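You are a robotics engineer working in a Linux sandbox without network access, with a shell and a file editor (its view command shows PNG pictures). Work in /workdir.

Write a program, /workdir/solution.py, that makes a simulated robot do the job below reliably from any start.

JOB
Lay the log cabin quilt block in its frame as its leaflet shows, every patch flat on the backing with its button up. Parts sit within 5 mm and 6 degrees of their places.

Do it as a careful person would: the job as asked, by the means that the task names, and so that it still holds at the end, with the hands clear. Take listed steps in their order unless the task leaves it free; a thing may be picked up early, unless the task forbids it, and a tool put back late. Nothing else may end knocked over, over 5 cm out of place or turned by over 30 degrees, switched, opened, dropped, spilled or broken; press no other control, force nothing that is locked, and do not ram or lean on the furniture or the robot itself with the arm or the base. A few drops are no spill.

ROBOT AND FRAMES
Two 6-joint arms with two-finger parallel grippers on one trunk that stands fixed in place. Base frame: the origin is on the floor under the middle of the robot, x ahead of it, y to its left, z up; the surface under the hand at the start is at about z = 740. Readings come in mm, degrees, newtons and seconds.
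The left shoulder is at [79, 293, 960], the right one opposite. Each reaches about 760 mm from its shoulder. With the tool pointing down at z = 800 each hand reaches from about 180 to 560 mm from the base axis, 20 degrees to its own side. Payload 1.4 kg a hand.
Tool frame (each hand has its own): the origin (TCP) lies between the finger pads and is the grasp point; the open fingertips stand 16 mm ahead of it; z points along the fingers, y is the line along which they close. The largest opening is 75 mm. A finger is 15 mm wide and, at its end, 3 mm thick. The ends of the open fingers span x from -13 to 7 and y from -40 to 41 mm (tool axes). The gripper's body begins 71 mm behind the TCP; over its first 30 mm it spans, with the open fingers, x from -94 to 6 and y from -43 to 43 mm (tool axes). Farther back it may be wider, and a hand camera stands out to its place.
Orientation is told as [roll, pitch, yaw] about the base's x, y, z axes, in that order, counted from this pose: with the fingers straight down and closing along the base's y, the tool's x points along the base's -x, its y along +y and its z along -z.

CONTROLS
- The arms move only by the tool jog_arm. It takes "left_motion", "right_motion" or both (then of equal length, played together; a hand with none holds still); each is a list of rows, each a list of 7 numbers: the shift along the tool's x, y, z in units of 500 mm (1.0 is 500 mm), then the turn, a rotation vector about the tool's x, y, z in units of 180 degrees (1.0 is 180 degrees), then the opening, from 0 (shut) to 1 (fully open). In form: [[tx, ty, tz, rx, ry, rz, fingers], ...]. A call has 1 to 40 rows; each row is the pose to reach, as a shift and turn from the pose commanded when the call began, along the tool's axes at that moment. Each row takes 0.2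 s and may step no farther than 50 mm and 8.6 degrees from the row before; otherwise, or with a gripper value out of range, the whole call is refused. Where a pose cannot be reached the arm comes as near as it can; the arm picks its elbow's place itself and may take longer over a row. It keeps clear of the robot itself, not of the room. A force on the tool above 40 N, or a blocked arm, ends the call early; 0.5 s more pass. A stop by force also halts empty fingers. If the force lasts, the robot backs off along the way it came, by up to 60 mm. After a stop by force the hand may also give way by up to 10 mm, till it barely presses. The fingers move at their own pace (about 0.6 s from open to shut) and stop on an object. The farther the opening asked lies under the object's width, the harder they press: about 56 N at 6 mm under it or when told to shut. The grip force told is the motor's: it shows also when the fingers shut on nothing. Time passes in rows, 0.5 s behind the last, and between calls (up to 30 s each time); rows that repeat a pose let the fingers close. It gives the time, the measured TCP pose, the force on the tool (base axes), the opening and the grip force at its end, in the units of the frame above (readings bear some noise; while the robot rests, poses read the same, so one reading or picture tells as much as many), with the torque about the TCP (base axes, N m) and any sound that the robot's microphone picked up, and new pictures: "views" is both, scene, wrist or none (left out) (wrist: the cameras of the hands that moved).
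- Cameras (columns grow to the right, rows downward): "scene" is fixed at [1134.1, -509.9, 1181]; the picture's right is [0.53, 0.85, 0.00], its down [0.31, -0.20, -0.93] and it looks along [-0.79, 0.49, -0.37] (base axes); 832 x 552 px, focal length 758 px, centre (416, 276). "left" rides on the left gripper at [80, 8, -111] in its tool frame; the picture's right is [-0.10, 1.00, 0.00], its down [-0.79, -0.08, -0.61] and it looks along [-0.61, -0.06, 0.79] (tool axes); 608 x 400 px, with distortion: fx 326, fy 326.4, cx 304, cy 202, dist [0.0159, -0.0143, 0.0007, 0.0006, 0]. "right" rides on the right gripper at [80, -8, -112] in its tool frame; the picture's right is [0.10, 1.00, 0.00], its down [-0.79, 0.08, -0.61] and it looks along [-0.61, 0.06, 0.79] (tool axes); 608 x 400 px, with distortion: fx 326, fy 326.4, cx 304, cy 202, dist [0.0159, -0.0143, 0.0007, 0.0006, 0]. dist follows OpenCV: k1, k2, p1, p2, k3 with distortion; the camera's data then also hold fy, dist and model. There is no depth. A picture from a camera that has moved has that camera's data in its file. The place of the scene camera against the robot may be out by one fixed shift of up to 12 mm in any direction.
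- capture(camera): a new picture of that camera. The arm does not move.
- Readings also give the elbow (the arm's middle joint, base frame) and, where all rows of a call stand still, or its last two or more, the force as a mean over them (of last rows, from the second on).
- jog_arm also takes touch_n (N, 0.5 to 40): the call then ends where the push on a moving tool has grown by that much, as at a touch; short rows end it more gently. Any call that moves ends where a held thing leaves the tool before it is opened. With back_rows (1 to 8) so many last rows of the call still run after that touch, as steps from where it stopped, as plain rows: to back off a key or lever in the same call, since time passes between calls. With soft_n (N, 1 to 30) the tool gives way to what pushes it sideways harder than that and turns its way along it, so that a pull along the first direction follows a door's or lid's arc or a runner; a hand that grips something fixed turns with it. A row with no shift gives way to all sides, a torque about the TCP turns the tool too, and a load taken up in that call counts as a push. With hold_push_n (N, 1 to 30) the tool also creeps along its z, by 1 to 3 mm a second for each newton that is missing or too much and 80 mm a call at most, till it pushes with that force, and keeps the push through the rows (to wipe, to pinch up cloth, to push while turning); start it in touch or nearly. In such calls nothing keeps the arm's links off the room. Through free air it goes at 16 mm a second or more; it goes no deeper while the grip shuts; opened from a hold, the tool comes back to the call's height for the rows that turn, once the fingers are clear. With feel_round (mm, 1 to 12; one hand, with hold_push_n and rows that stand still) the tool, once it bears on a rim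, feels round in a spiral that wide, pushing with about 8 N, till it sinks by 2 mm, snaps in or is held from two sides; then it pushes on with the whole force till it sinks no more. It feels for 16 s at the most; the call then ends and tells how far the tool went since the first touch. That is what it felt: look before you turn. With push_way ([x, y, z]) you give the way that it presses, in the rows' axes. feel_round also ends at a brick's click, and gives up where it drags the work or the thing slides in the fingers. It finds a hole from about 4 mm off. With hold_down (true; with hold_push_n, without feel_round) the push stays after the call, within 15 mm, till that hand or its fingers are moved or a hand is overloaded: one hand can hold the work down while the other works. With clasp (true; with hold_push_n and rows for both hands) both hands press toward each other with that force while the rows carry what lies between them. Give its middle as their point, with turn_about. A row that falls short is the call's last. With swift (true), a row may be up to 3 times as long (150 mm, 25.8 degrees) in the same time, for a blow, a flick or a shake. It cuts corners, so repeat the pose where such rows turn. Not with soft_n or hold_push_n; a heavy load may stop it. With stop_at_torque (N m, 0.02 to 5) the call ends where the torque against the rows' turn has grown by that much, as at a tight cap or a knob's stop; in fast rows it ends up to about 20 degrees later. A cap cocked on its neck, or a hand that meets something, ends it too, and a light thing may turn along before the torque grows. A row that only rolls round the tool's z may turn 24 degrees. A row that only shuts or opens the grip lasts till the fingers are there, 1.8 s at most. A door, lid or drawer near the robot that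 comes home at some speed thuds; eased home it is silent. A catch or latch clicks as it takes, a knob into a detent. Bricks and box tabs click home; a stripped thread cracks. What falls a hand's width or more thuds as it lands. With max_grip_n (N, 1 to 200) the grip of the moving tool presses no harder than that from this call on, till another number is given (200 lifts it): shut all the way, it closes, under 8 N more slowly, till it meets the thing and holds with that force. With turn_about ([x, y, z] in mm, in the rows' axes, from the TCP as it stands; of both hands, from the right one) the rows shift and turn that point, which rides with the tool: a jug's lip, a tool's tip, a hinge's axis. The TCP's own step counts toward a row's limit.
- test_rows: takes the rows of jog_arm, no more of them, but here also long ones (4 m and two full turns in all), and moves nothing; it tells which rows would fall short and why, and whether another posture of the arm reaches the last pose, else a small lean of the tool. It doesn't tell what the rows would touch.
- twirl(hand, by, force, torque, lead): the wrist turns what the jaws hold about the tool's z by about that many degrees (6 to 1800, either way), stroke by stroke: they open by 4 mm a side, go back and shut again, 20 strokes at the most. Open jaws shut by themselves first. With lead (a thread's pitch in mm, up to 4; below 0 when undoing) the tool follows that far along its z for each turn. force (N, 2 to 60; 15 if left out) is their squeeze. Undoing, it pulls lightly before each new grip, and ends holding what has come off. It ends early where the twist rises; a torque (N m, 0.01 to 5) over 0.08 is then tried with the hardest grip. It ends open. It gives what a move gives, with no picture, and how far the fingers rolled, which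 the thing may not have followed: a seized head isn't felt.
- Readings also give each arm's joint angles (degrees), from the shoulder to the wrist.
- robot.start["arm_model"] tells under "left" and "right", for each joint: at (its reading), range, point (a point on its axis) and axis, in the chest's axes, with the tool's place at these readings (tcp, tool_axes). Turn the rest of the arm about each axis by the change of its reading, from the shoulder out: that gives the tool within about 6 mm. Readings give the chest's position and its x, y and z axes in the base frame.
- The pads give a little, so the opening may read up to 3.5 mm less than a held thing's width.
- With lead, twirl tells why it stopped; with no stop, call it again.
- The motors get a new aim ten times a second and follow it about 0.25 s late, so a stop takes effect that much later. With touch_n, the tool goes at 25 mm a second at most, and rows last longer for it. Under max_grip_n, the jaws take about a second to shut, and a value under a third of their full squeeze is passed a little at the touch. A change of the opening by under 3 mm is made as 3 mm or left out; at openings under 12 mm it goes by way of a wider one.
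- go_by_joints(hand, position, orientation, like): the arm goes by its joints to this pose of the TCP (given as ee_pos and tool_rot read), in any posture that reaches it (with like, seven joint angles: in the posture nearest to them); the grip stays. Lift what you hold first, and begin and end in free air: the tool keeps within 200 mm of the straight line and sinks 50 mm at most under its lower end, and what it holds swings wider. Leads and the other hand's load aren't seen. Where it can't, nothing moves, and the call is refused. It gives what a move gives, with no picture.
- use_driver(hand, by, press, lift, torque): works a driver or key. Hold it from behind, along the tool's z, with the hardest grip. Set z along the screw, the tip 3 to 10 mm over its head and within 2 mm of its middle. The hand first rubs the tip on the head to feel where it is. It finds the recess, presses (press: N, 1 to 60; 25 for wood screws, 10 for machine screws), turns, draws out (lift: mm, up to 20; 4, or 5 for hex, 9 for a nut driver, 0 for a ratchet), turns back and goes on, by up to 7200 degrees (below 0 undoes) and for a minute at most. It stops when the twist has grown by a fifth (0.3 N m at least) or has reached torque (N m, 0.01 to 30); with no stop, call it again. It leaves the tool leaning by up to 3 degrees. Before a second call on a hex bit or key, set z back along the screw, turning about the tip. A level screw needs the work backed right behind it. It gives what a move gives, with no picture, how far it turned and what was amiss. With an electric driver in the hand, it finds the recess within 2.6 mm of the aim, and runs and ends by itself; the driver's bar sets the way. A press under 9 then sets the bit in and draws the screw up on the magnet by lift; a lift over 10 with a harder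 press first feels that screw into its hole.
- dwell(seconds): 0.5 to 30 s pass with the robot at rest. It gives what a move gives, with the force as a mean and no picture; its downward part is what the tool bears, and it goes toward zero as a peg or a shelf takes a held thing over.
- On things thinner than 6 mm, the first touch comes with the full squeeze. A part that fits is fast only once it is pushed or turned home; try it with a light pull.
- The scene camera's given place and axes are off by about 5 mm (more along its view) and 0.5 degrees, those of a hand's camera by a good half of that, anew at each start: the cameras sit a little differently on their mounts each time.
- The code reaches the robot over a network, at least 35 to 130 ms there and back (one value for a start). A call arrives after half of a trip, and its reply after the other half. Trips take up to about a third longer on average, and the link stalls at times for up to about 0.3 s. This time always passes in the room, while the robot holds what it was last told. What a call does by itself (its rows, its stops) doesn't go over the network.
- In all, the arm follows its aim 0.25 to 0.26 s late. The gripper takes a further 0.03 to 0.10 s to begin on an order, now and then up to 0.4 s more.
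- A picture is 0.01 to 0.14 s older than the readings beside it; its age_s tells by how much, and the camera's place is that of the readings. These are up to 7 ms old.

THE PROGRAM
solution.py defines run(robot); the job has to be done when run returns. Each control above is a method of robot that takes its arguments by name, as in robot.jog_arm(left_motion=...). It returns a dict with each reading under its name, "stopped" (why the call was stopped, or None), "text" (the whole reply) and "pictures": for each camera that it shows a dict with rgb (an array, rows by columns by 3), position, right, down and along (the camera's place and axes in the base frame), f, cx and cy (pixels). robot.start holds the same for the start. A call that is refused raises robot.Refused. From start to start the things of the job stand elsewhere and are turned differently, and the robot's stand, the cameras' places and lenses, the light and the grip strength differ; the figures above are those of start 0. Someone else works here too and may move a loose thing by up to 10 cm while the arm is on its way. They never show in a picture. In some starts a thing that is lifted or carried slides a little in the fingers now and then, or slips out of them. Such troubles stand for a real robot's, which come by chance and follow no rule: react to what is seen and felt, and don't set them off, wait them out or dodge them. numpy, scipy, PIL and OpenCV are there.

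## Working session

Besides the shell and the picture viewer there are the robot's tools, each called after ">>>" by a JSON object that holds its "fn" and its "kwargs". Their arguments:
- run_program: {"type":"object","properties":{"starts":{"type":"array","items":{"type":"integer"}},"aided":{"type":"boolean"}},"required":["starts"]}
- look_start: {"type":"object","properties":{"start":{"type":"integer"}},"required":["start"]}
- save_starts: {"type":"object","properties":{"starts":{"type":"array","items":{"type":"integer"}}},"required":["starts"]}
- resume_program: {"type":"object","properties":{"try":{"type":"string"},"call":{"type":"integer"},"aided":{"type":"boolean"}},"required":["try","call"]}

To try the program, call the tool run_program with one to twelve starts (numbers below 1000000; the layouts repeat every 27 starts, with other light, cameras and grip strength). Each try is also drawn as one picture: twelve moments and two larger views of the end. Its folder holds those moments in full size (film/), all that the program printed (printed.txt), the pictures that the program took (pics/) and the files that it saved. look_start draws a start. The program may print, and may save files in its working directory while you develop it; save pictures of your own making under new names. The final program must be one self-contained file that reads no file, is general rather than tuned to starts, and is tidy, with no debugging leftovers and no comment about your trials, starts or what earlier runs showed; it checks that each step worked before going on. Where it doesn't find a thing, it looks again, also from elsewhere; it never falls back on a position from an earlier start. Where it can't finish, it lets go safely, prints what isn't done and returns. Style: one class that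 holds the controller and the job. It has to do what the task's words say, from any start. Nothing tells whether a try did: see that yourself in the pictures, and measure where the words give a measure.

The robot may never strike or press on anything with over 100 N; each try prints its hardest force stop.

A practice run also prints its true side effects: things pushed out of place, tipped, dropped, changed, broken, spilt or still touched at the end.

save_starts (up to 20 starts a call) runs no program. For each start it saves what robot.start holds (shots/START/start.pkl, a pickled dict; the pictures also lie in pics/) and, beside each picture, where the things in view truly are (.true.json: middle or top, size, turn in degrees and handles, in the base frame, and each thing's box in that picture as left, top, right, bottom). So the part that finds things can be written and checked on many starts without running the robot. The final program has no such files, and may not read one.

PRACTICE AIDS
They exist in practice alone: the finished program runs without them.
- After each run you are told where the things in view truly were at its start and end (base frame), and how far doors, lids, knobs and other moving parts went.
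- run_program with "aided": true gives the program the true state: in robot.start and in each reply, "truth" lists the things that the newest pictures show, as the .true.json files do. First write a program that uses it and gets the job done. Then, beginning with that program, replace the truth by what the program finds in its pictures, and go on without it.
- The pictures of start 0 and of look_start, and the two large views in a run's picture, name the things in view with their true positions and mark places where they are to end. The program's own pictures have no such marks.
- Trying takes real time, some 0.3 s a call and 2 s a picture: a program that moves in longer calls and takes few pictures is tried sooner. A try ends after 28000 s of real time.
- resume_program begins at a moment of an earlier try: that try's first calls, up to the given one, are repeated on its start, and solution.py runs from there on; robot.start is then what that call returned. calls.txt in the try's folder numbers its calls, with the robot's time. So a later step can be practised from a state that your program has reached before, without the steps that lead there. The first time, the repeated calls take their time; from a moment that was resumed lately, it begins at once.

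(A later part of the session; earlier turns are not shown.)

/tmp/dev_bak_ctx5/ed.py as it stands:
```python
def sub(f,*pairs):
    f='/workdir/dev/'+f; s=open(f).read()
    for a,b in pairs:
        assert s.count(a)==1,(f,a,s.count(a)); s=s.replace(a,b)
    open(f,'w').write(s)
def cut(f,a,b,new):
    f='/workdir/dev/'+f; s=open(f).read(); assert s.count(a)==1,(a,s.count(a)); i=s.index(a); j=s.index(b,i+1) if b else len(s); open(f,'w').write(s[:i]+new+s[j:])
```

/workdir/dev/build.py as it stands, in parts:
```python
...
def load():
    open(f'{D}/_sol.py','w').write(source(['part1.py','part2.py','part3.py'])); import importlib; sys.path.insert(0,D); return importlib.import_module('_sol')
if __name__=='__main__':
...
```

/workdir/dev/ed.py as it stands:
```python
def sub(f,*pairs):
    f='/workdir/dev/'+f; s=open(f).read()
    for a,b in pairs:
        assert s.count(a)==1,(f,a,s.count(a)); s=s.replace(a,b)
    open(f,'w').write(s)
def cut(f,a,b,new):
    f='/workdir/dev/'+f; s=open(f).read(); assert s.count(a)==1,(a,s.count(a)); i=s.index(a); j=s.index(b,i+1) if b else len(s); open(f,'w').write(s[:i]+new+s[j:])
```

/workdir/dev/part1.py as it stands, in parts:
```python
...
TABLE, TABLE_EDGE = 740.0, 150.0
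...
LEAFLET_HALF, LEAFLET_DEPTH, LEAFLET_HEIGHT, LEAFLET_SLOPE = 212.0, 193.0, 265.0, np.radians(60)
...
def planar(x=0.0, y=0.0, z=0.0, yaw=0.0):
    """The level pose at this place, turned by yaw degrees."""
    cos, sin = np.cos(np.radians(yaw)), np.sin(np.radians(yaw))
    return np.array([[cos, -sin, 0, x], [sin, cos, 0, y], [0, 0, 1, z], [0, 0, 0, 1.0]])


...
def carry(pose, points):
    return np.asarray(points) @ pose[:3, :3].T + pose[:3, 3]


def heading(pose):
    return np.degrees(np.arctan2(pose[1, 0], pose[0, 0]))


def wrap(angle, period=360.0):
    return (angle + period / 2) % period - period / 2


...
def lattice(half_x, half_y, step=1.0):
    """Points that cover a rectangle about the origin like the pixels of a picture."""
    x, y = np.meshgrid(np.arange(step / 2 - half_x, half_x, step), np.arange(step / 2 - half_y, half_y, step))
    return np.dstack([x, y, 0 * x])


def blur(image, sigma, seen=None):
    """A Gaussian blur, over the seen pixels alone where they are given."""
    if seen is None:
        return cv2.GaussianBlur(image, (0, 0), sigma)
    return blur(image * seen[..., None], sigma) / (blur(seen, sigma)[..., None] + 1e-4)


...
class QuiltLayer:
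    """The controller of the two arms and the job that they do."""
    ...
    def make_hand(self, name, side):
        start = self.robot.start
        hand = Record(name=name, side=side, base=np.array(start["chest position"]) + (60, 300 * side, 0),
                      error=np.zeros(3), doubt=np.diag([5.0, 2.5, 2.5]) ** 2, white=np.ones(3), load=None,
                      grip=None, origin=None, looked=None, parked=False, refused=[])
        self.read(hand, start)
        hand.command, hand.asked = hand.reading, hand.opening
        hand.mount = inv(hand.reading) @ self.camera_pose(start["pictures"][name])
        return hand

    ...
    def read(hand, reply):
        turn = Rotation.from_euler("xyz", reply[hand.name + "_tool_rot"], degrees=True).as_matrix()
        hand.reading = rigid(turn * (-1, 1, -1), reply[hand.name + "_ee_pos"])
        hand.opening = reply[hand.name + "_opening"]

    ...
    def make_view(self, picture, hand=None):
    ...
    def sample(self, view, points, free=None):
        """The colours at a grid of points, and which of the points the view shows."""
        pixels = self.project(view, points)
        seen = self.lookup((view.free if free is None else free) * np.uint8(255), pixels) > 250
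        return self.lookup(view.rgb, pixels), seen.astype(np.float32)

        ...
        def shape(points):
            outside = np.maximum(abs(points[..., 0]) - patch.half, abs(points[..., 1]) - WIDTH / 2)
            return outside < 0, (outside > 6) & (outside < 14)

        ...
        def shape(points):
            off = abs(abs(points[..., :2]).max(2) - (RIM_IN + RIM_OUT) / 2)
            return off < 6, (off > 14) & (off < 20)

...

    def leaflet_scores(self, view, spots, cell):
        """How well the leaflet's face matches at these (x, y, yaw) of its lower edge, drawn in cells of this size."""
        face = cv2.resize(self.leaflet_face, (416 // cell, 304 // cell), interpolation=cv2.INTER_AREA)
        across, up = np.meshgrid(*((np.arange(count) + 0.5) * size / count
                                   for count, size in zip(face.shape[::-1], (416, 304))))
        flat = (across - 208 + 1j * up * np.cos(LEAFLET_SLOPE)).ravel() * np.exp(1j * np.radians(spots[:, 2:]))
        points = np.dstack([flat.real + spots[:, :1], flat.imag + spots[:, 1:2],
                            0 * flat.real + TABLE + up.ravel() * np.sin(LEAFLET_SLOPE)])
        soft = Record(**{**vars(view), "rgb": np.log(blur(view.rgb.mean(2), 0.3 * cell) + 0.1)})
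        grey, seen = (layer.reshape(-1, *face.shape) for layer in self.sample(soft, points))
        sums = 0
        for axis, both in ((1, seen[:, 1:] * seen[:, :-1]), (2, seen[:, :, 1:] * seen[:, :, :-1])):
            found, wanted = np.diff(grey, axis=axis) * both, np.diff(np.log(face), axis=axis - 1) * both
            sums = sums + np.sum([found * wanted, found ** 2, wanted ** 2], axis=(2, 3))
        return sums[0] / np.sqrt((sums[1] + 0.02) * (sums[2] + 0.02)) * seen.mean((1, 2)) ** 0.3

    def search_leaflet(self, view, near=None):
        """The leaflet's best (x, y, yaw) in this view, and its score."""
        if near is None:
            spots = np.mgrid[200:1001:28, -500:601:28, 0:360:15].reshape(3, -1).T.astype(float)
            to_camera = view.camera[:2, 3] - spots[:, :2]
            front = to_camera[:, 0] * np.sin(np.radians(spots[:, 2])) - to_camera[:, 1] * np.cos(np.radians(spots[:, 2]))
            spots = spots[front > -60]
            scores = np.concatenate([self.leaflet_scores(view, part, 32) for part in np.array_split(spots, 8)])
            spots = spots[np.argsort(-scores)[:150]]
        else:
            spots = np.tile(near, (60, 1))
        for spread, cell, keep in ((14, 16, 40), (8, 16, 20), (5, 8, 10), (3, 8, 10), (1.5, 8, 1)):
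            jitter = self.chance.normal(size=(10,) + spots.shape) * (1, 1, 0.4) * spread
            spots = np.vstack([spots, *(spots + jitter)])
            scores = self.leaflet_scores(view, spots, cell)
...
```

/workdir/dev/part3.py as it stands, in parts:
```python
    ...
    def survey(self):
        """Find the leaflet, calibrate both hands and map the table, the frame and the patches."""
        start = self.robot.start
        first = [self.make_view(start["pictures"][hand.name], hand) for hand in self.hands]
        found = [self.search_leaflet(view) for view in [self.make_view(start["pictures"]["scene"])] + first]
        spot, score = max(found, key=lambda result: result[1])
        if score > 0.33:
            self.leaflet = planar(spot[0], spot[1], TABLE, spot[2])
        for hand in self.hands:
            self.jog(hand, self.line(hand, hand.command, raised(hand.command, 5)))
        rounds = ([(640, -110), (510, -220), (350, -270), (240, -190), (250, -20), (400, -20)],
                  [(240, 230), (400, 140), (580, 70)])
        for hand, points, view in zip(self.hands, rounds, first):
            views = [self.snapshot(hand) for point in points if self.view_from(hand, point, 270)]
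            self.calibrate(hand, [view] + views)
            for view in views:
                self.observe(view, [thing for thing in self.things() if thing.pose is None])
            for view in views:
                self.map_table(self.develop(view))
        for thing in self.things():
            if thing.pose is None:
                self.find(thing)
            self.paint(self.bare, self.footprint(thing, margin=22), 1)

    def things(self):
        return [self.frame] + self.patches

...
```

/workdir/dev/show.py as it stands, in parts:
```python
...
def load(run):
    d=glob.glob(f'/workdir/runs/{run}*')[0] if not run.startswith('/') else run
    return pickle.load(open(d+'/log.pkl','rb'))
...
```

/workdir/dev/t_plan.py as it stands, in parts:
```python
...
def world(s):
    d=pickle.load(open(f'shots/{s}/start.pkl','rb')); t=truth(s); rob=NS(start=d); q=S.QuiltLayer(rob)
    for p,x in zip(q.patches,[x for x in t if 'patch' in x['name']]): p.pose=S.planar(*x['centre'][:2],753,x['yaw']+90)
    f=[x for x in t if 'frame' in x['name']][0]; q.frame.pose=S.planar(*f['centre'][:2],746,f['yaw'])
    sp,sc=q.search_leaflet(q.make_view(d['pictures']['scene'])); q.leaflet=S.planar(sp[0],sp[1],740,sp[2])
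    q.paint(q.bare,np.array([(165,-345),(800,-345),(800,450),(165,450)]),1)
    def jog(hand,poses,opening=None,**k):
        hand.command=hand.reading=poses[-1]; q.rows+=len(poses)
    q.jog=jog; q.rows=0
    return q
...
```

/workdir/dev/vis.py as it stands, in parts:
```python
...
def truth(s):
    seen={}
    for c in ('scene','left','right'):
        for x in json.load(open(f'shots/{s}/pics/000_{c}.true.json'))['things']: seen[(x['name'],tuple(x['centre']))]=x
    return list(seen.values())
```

View /workdir/dev/t.png

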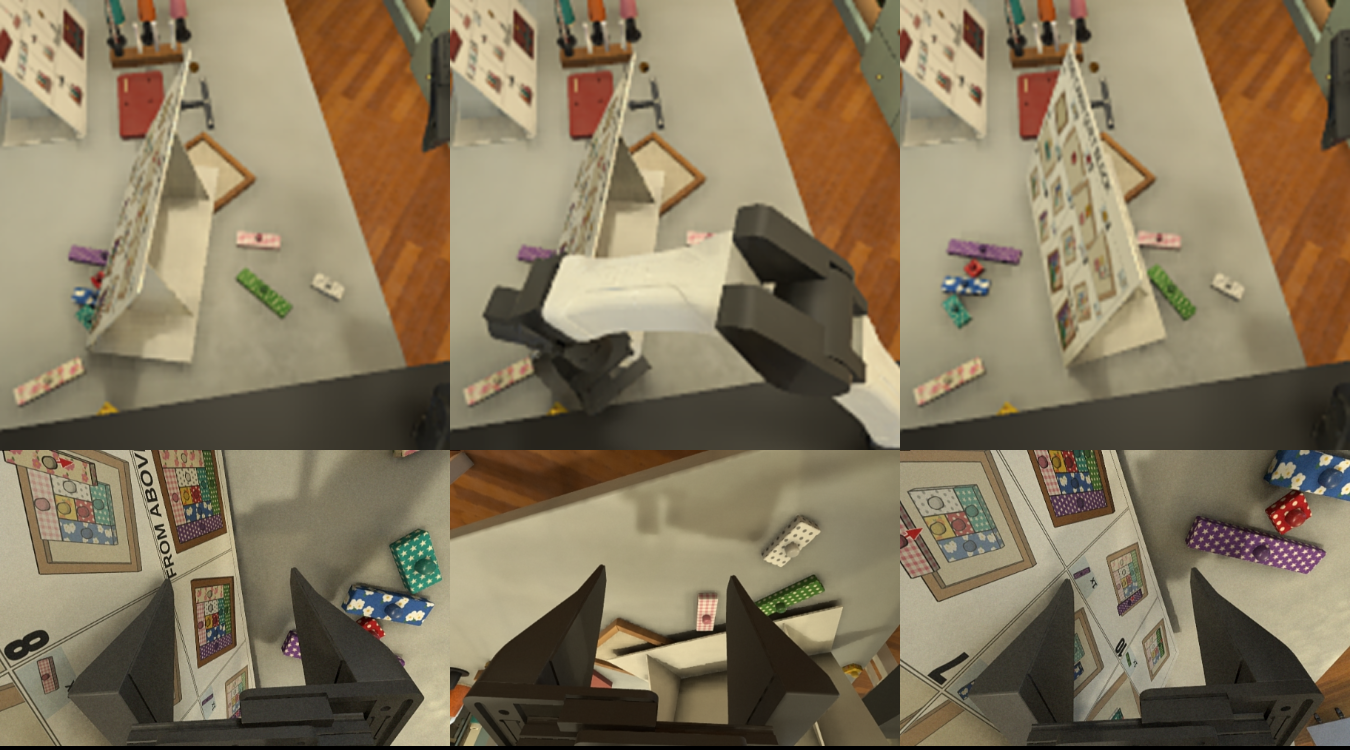

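```bash
cd /workdir/dev && grep -n "near=\|search_leaflet\|LEAFLET_" part*.py | cut -c1-140; python - <<'EOF'
from ed import *
cut('part1.py','    def leaflet_scores(self, view, spots, cell):','@@END@@','') if False else None
s=open('part1.py').read(); i=s.index('    def leaflet_scores(self')
s=s[:i]+'''    def leaflet_scores(self, view, spots, cell):
        """How well the leaflet's face matches at these (x, y, z, yaw) of its lower edge, drawn in cells this large."""
        face = cv2.resize(self.leaflet_face, (416 // cell, 304 // cell), interpolation=cv2.INTER_AREA)
        across, up = np.meshgrid(*((np.arange(count) + 0.5) * size / count
                                   for count, size in zip(face.shape[::-1], (416, 304))))
        flat = (across - 208 + 1j * up * np.cos(LEAFLET_SLOPE)).ravel() * np.exp(1j * np.radians(spots[:, 3:]))
        points = spots[:, None, :3] + np.dstack([flat.real, flat.imag, 0 * flat.real + up.ravel() * np.sin(LEAFLET_SLOPE)])
        soft = Record(**{**vars(view), "rgb": np.log(blur(view.rgb.mean(2), 0.3 * cell) + 0.1)})
        grey, seen = (layer.reshape(-1, *face.shape) for layer in self.sample(soft, points))
        sums = 0
        for axis, both in ((1, seen[:, 1:] * seen[:, :-1]), (2, seen[:, :, 1:] * seen[:, :, :-1])):
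            found, wanted = np.diff(grey, axis=axis) * both, np.diff(np.log(face), axis=axis - 1) * both
            sums = sums + np.sum([found * wanted, found ** 2, wanted ** 2], axis=(2, 3))
        return sums[0] / np.sqrt((sums[1] + 0.02) * (sums[2] + 0.02)) * seen.mean((1, 2)) ** 0.3

    def search_leaflet(self, view):
        """The score and pose of the leaflet's best match in this view; it may stand on other things."""
        spots = np.mgrid[200:1001:28, -500:601:28, TABLE:TABLE + 1, 0:360:15].reshape(4, -1).T
        to_camera, yaws = view.camera[:2, 3] - spots[:, :2], np.radians(spots[:, 3])
        spots = spots[to_camera[:, 0] * np.sin(yaws) - to_camera[:, 1] * np.cos(yaws) > -60]
        scores = np.concatenate([self.leaflet_scores(view, part, 32) for part in np.array_split(spots, 8)])
        spots = spots[np.argsort(-scores)[:150]]
        for spread, cell, keep in ((14, 16, 40), (8, 16, 20), (8, 8, 20), (5, 8, 10), (3, 8, 10), (2, 8, 1)):
            jitter = self.chance.normal(size=(10,) + spots.shape) * (1, 1, 0.8, 0.4) * spread
            spots = np.vstack([spots, *(spots + jitter)])
            spots[:, 2] = np.clip(spots[:, 2], TABLE, TABLE + 30)
            scores = self.leaflet_scores(view, spots, cell)
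            spots = spots[np.argsort(-scores)[:keep]]
        return scores.max(), planar(*spots[0])
'''
open('part1.py','w').write(s)
sub('part3.py',('''        spot, score = max(found, key=lambda result: result[1])
        if score > 0.33:
            self.leaflet = planar(spot[0], spot[1], TABLE, spot[2])
''','''        score, pose = max(found, key=lambda result: result[0])
        self.leaflet = pose if score > 0.33 else None
'''))
sub('t_plan.py',("sp,sc=q.search_leaflet(q.make_view(d['pictures']['scene'])); q.leaflet=S.planar(sp[0],sp[1],740,sp[2])","sc,q.leaflet=q.search_leaflet(q.make_view(d['pictures']['scene']))"))
EOF
cat > t_leaf.py <<'EOF'
import sys,os; os.chdir('/workdir'); sys.path.insert(0,'dev')
from case import *
from vis import truth
from multiprocessing import Pool
cv2.setNumThreads(1)
def one(s):
    d=pickle.load(open(f'shots/{s}/start.pkl','rb')); q=S.QuiltLayer(NS(start=d)); t=[x for x in truth(s) if 'leaf' in x['name']]
    R=[q.search_leaflet(v) for v in [q.make_view(d['pictures']['scene'])]+[q.make_view(d['pictures'][h.name],h) for h in q.hands]]
    k=int(np.argmax([r[0] for r in R])); sc,P=R[k]; c=S.carry(P,(0,96.5,132.5))
    return f"{s}:{k} {sc:.2f} "+(f"{(c-t[0]['centre']).round().astype(int)} {S.wrap(S.heading(P)-t[0]['yaw']):.0f}" if t else 'notruth')
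with Pool(2) as P: print('; '.join(P.map(one,[int(a) for a in sys.argv[1:]] or range(40))).replace('  ',' ').replace('[ ','['))
EOF
time python t_leaf.py
```

```text
part1.py:30:LEAFLET_HALF, LEAFLET_DEPTH, LEAFLET_HEIGHT, LEAFLET_SLOPE = 212.0, 193.0, 265.0, np.radians(60)
part1.py:617:        flat = (across - 208 + 1j * up * np.cos(LEAFLET_SLOPE)).ravel() * np.exp(1j * np.radians(spots[:, 2:]))
part1.py:619:                            0 * flat.real + TABLE + up.ravel() * np.sin(LEAFLET_SLOPE)])
part1.py:628:    def search_leaflet(self, view, near=None):
part2.py:204:            base = carry(self.leaflet @ planar(y=LEAFLET_DEPTH / 2), corners(LEAFLET_HALF + 25, LEAFLET_DEPTH / 2 + 25))
part2.py:241:            face = z * np.cos(LEAFLET_SLOPE) - y * np.sin(LEAFLET_SLOPE)
part2.py:242:            section = np.max([face, y - LEAFLET_DEPTH, z - LEAFLET_HEIGHT, 0 * x], 0)
part2.py:243:            distances = np.hypot(section, np.maximum(abs(x) - LEAFLET_HALF, 0)) - np.r_[radii, 42, 42, 42, 50]
part3.py:8:        found = [self.search_leaflet(view) for view in [self.make_view(start["pictures"]["scene"])] + first]
part3.py:129:            if np.hypot(max(abs(x) - LEAFLET_HALF, 0), max(-y, y - LEAFLET_DEPTH, 0)) < 160 - spare:
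0:0 0.81 [-2 -1 0] -0; 1:0 0.78 [-12 14  3] -0; 2:0 0.70 [2 -18  0] -1; 3:0 0.48 [14 -16 -5] 2; 4:0 0.84 [-6 -17  0] 0; 5:0 0.82 [-3 12 0] 1; 6:0 0.79 [12 -8 0] -1; 7:0 0.88 [10 -6 1] -0; 8:0 0.87 [5 6 0] -1; 9:0 0.81 [-1 -12  0] -0; 10:0 0.83 [4 11 2] -1; 11:1 0.39 [46 48 17] -5; 12:0 0.87 [-2 -2 0] 0; 13:0 0.86 [-9 6 5] -0; 14:0 0.89 notruth; 15:0 0.87 [-17 -10  2] 0; 16:0 0.88 [-2 -4 2] -0; 17:0 0.81 [4 -5 0] -0; 18:0 0.80 [-5 -18  0] -0; 19:0 0.87 [3 5 3] -1; 20:0 0.85 [1 -10  0] -0; 21:0 0.89 [11 0 3] -1; 22:0 0.81 [-17 11  0] 0; 23:0 0.71 notruth; 24:0 0.84 [6 -15  0] -0; 25:0 0.79 [-9 17 1] -0; 26:0 0.84 [-6 11 0] -0; 27:0 0.83 [-5 2 3] 0; 28:0 0.85 [-3 -2 6] 0; 29:0 0.85 [-8 5 0] -0; 30:0 0.44 [6 -2 -22] 2; 31:0 0.75 [9 -21  0] -0; 32:0 0.83 [-17 -2  5] 0; 33:0 0.82 [-1 -17  0] 0; 34:0 0.87 [-12 -3  0] 0; 35:0 0.84 [1 -4 0] 1; 36:0 0.83 [2 -6 0] -0; 37:0 0.85 [1 3 4] 0; 38:0 0.80 [4 -21  0] -0; 39:0 0.88 [-7 3 3] 0
real	0m31.352s
user	0m55.382s
sys	0m5.514s
```

```bash
cd /workdir/dev && python - <<'EOF'
s=open('part1.py').read(); i=s.index('    def leaflet_scores(self')
s=s[:i]+'''    def leaflet_scores(self, view, spots, cell):
        """How well the leaflet's face, drawn in cells this large, matches at these places and angles of its middle."""
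        face = cv2.resize(self.leaflet_face, (416 // cell, 304 // cell), interpolation=cv2.INTER_AREA)
        flat = lattice(*(np.array(face.shape[::-1]) / 2)) * (416 / face.shape[1], 304 / face.shape[0], 0)
        turns = Rotation.from_euler("xyz", spots[:, 3:], degrees=True).as_matrix()
        points = spots[:, None, :3] + flat.reshape(-1, 3) @ turns.transpose(0, 2, 1)
        soft = Record(**{**vars(view), "rgb": np.log(blur(view.rgb.mean(2), 0.3 * cell) + 0.1)})
        grey, seen = (layer.reshape(-1, *face.shape) for layer in self.sample(soft, points))
        sums = 0
        for axis, both in ((1, seen[:, 1:] * seen[:, :-1]), (2, seen[:, :, 1:] * seen[:, :, :-1])):
            found, wanted = np.diff(grey, axis=axis) * both, np.diff(np.log(face), axis=axis - 1) * both
            sums = sums + np.sum([found * wanted, found ** 2, wanted ** 2], axis=(2, 3))
        return sums[0] / np.sqrt((sums[1] + 0.02) * (sums[2] + 0.02)) * seen.mean((1, 2)) ** 0.3

    def search_leaflet(self, view):
        """The score and pose of the leaflet's best match in this view; it may stand on other things."""
        middle = 152 * np.array([0, np.cos(np.radians(LEAFLET_SLOPE)), np.sin(np.radians(LEAFLET_SLOPE))])
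        x, y, yaw = np.mgrid[200:1001:28, -550:651:28, 0:360:12].reshape(3, -1)
        upright = np.array([0, 0, TABLE + middle[2], LEAFLET_SLOPE, 0, 0])
        spots = upright + np.column_stack([x, y, 0 * x, 0 * x, 0 * x, yaw])
        to_camera = (view.camera[:2, 3] - spots[:, :2]) @ (1, 1j)
        spots = spots[(to_camera * np.exp(-1j * np.radians(yaw))).imag < 0]
        scores = np.concatenate([self.leaflet_scores(view, part, 32) for part in np.array_split(spots, 8)])
        spots = spots[np.argsort(-scores)[:300]]
        for spread, cell, keep in ((12, 16, 100), (10, 16, 40), (8, 16, 20), *((size, 8, 15) for size in (8, 6, 4, 3, 2))):
            jitter = self.chance.normal(size=(8,) + spots.shape) * (1, 1, 0.8, 0.2, 0.2, 0.4) * spread
            spots = np.vstack([spots, *(spots + jitter)])
            spots[:, 2:5] = upright[2:5] + np.clip(spots[:, 2:5] - upright[2:5], (0, -5, -5), (30, 5, 5))
            scores = self.leaflet_scores(view, spots, cell)
            spots = spots[np.argsort(-scores)[:keep]]
        return scores.max(), planar(*spots[0, [0, 1, 2, 5]]) @ planar(*-middle)
'''
s=s.replace("LEAFLET_SLOPE = 212.0, 193.0, 265.0, np.radians(60)","LEAFLET_SLOPE = 212.0, 193.0, 265.0, 60.0")
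open('part1.py','w').write(s)
from ed import *
sub('part2.py',('face = z * np.cos(LEAFLET_SLOPE) - y * np.sin(LEAFLET_SLOPE)','face = z * np.cos(np.radians(LEAFLET_SLOPE)) - y * np.sin(np.radians(LEAFLET_SLOPE))'))
EOF
time python t_leaf.py
```

```text
0:0 0.81 [0 -4 1] 0; 1:0 0.76 [-13 14  4] 1; 2:0 0.75 [7 -23  0] -1; 3:0 0.61 [10 -14  3] 1; 4:0 0.79 [-1 -20  2] 1; 5:0 0.83 [-3 12 0] -0; 6:0 0.77 [16 -9 0] -1; 7:0 0.87 [7 0 0] 1; 8:0 0.85 [10 0 2] -1; 9:0 0.80 [-5 -8 0] 0; 10:0 0.82 [5 10 4] 0; 11:0 0.56 [40 -27  0] -2; 12:0 0.87 [1 -5 1] -0; 13:0 0.85 [-22 21  0] 1; 14:0 0.86 notruth; 15:0 0.88 [-23 -3  0] 1; 16:0 0.87 [-6 0 0] 1; 17:0 0.79 [5 -4 0] 1; 18:0 0.80 [-2 -19  0] -0; 19:0 0.86 [-9 18 0] 1; 20:0 0.80 [1 -9 0] 1; 21:0 0.87 [6 7 0] 0; 22:0 0.79 [-16 10  1] -0; 23:0 0.70 notruth; 24:0 0.86 [7 -16  0] -1; 25:0 0.78 [-5 15 1] -0; 26:0 0.84 [-5 11 0] -1; 27:0 0.82 [-5 2 3] 0; 28:0 0.84 [-12  7  4] 1; 29:0 0.85 [-9 5 0] 0; 30:0 0.61 [6 -2 -21] 1; 31:0 0.78 [14 -25  0] -1; 32:0 0.78 [-29  6  2] 1; 33:0 0.82 [-1 -15  0] -0; 34:0 0.86 [-12 -2  0] 0; 35:0 0.82 [-2 -1 0] 1; 36:0 0.79 [2 -7 0] -0; 37:0 0.82 [-4 6 1] 0; 38:0 0.84 [5 -21  0] -2; 39:0 0.88 [-4 -1 5] 0
real	0m44.695s
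user	1m19.563s
sys	0m7.346s
```

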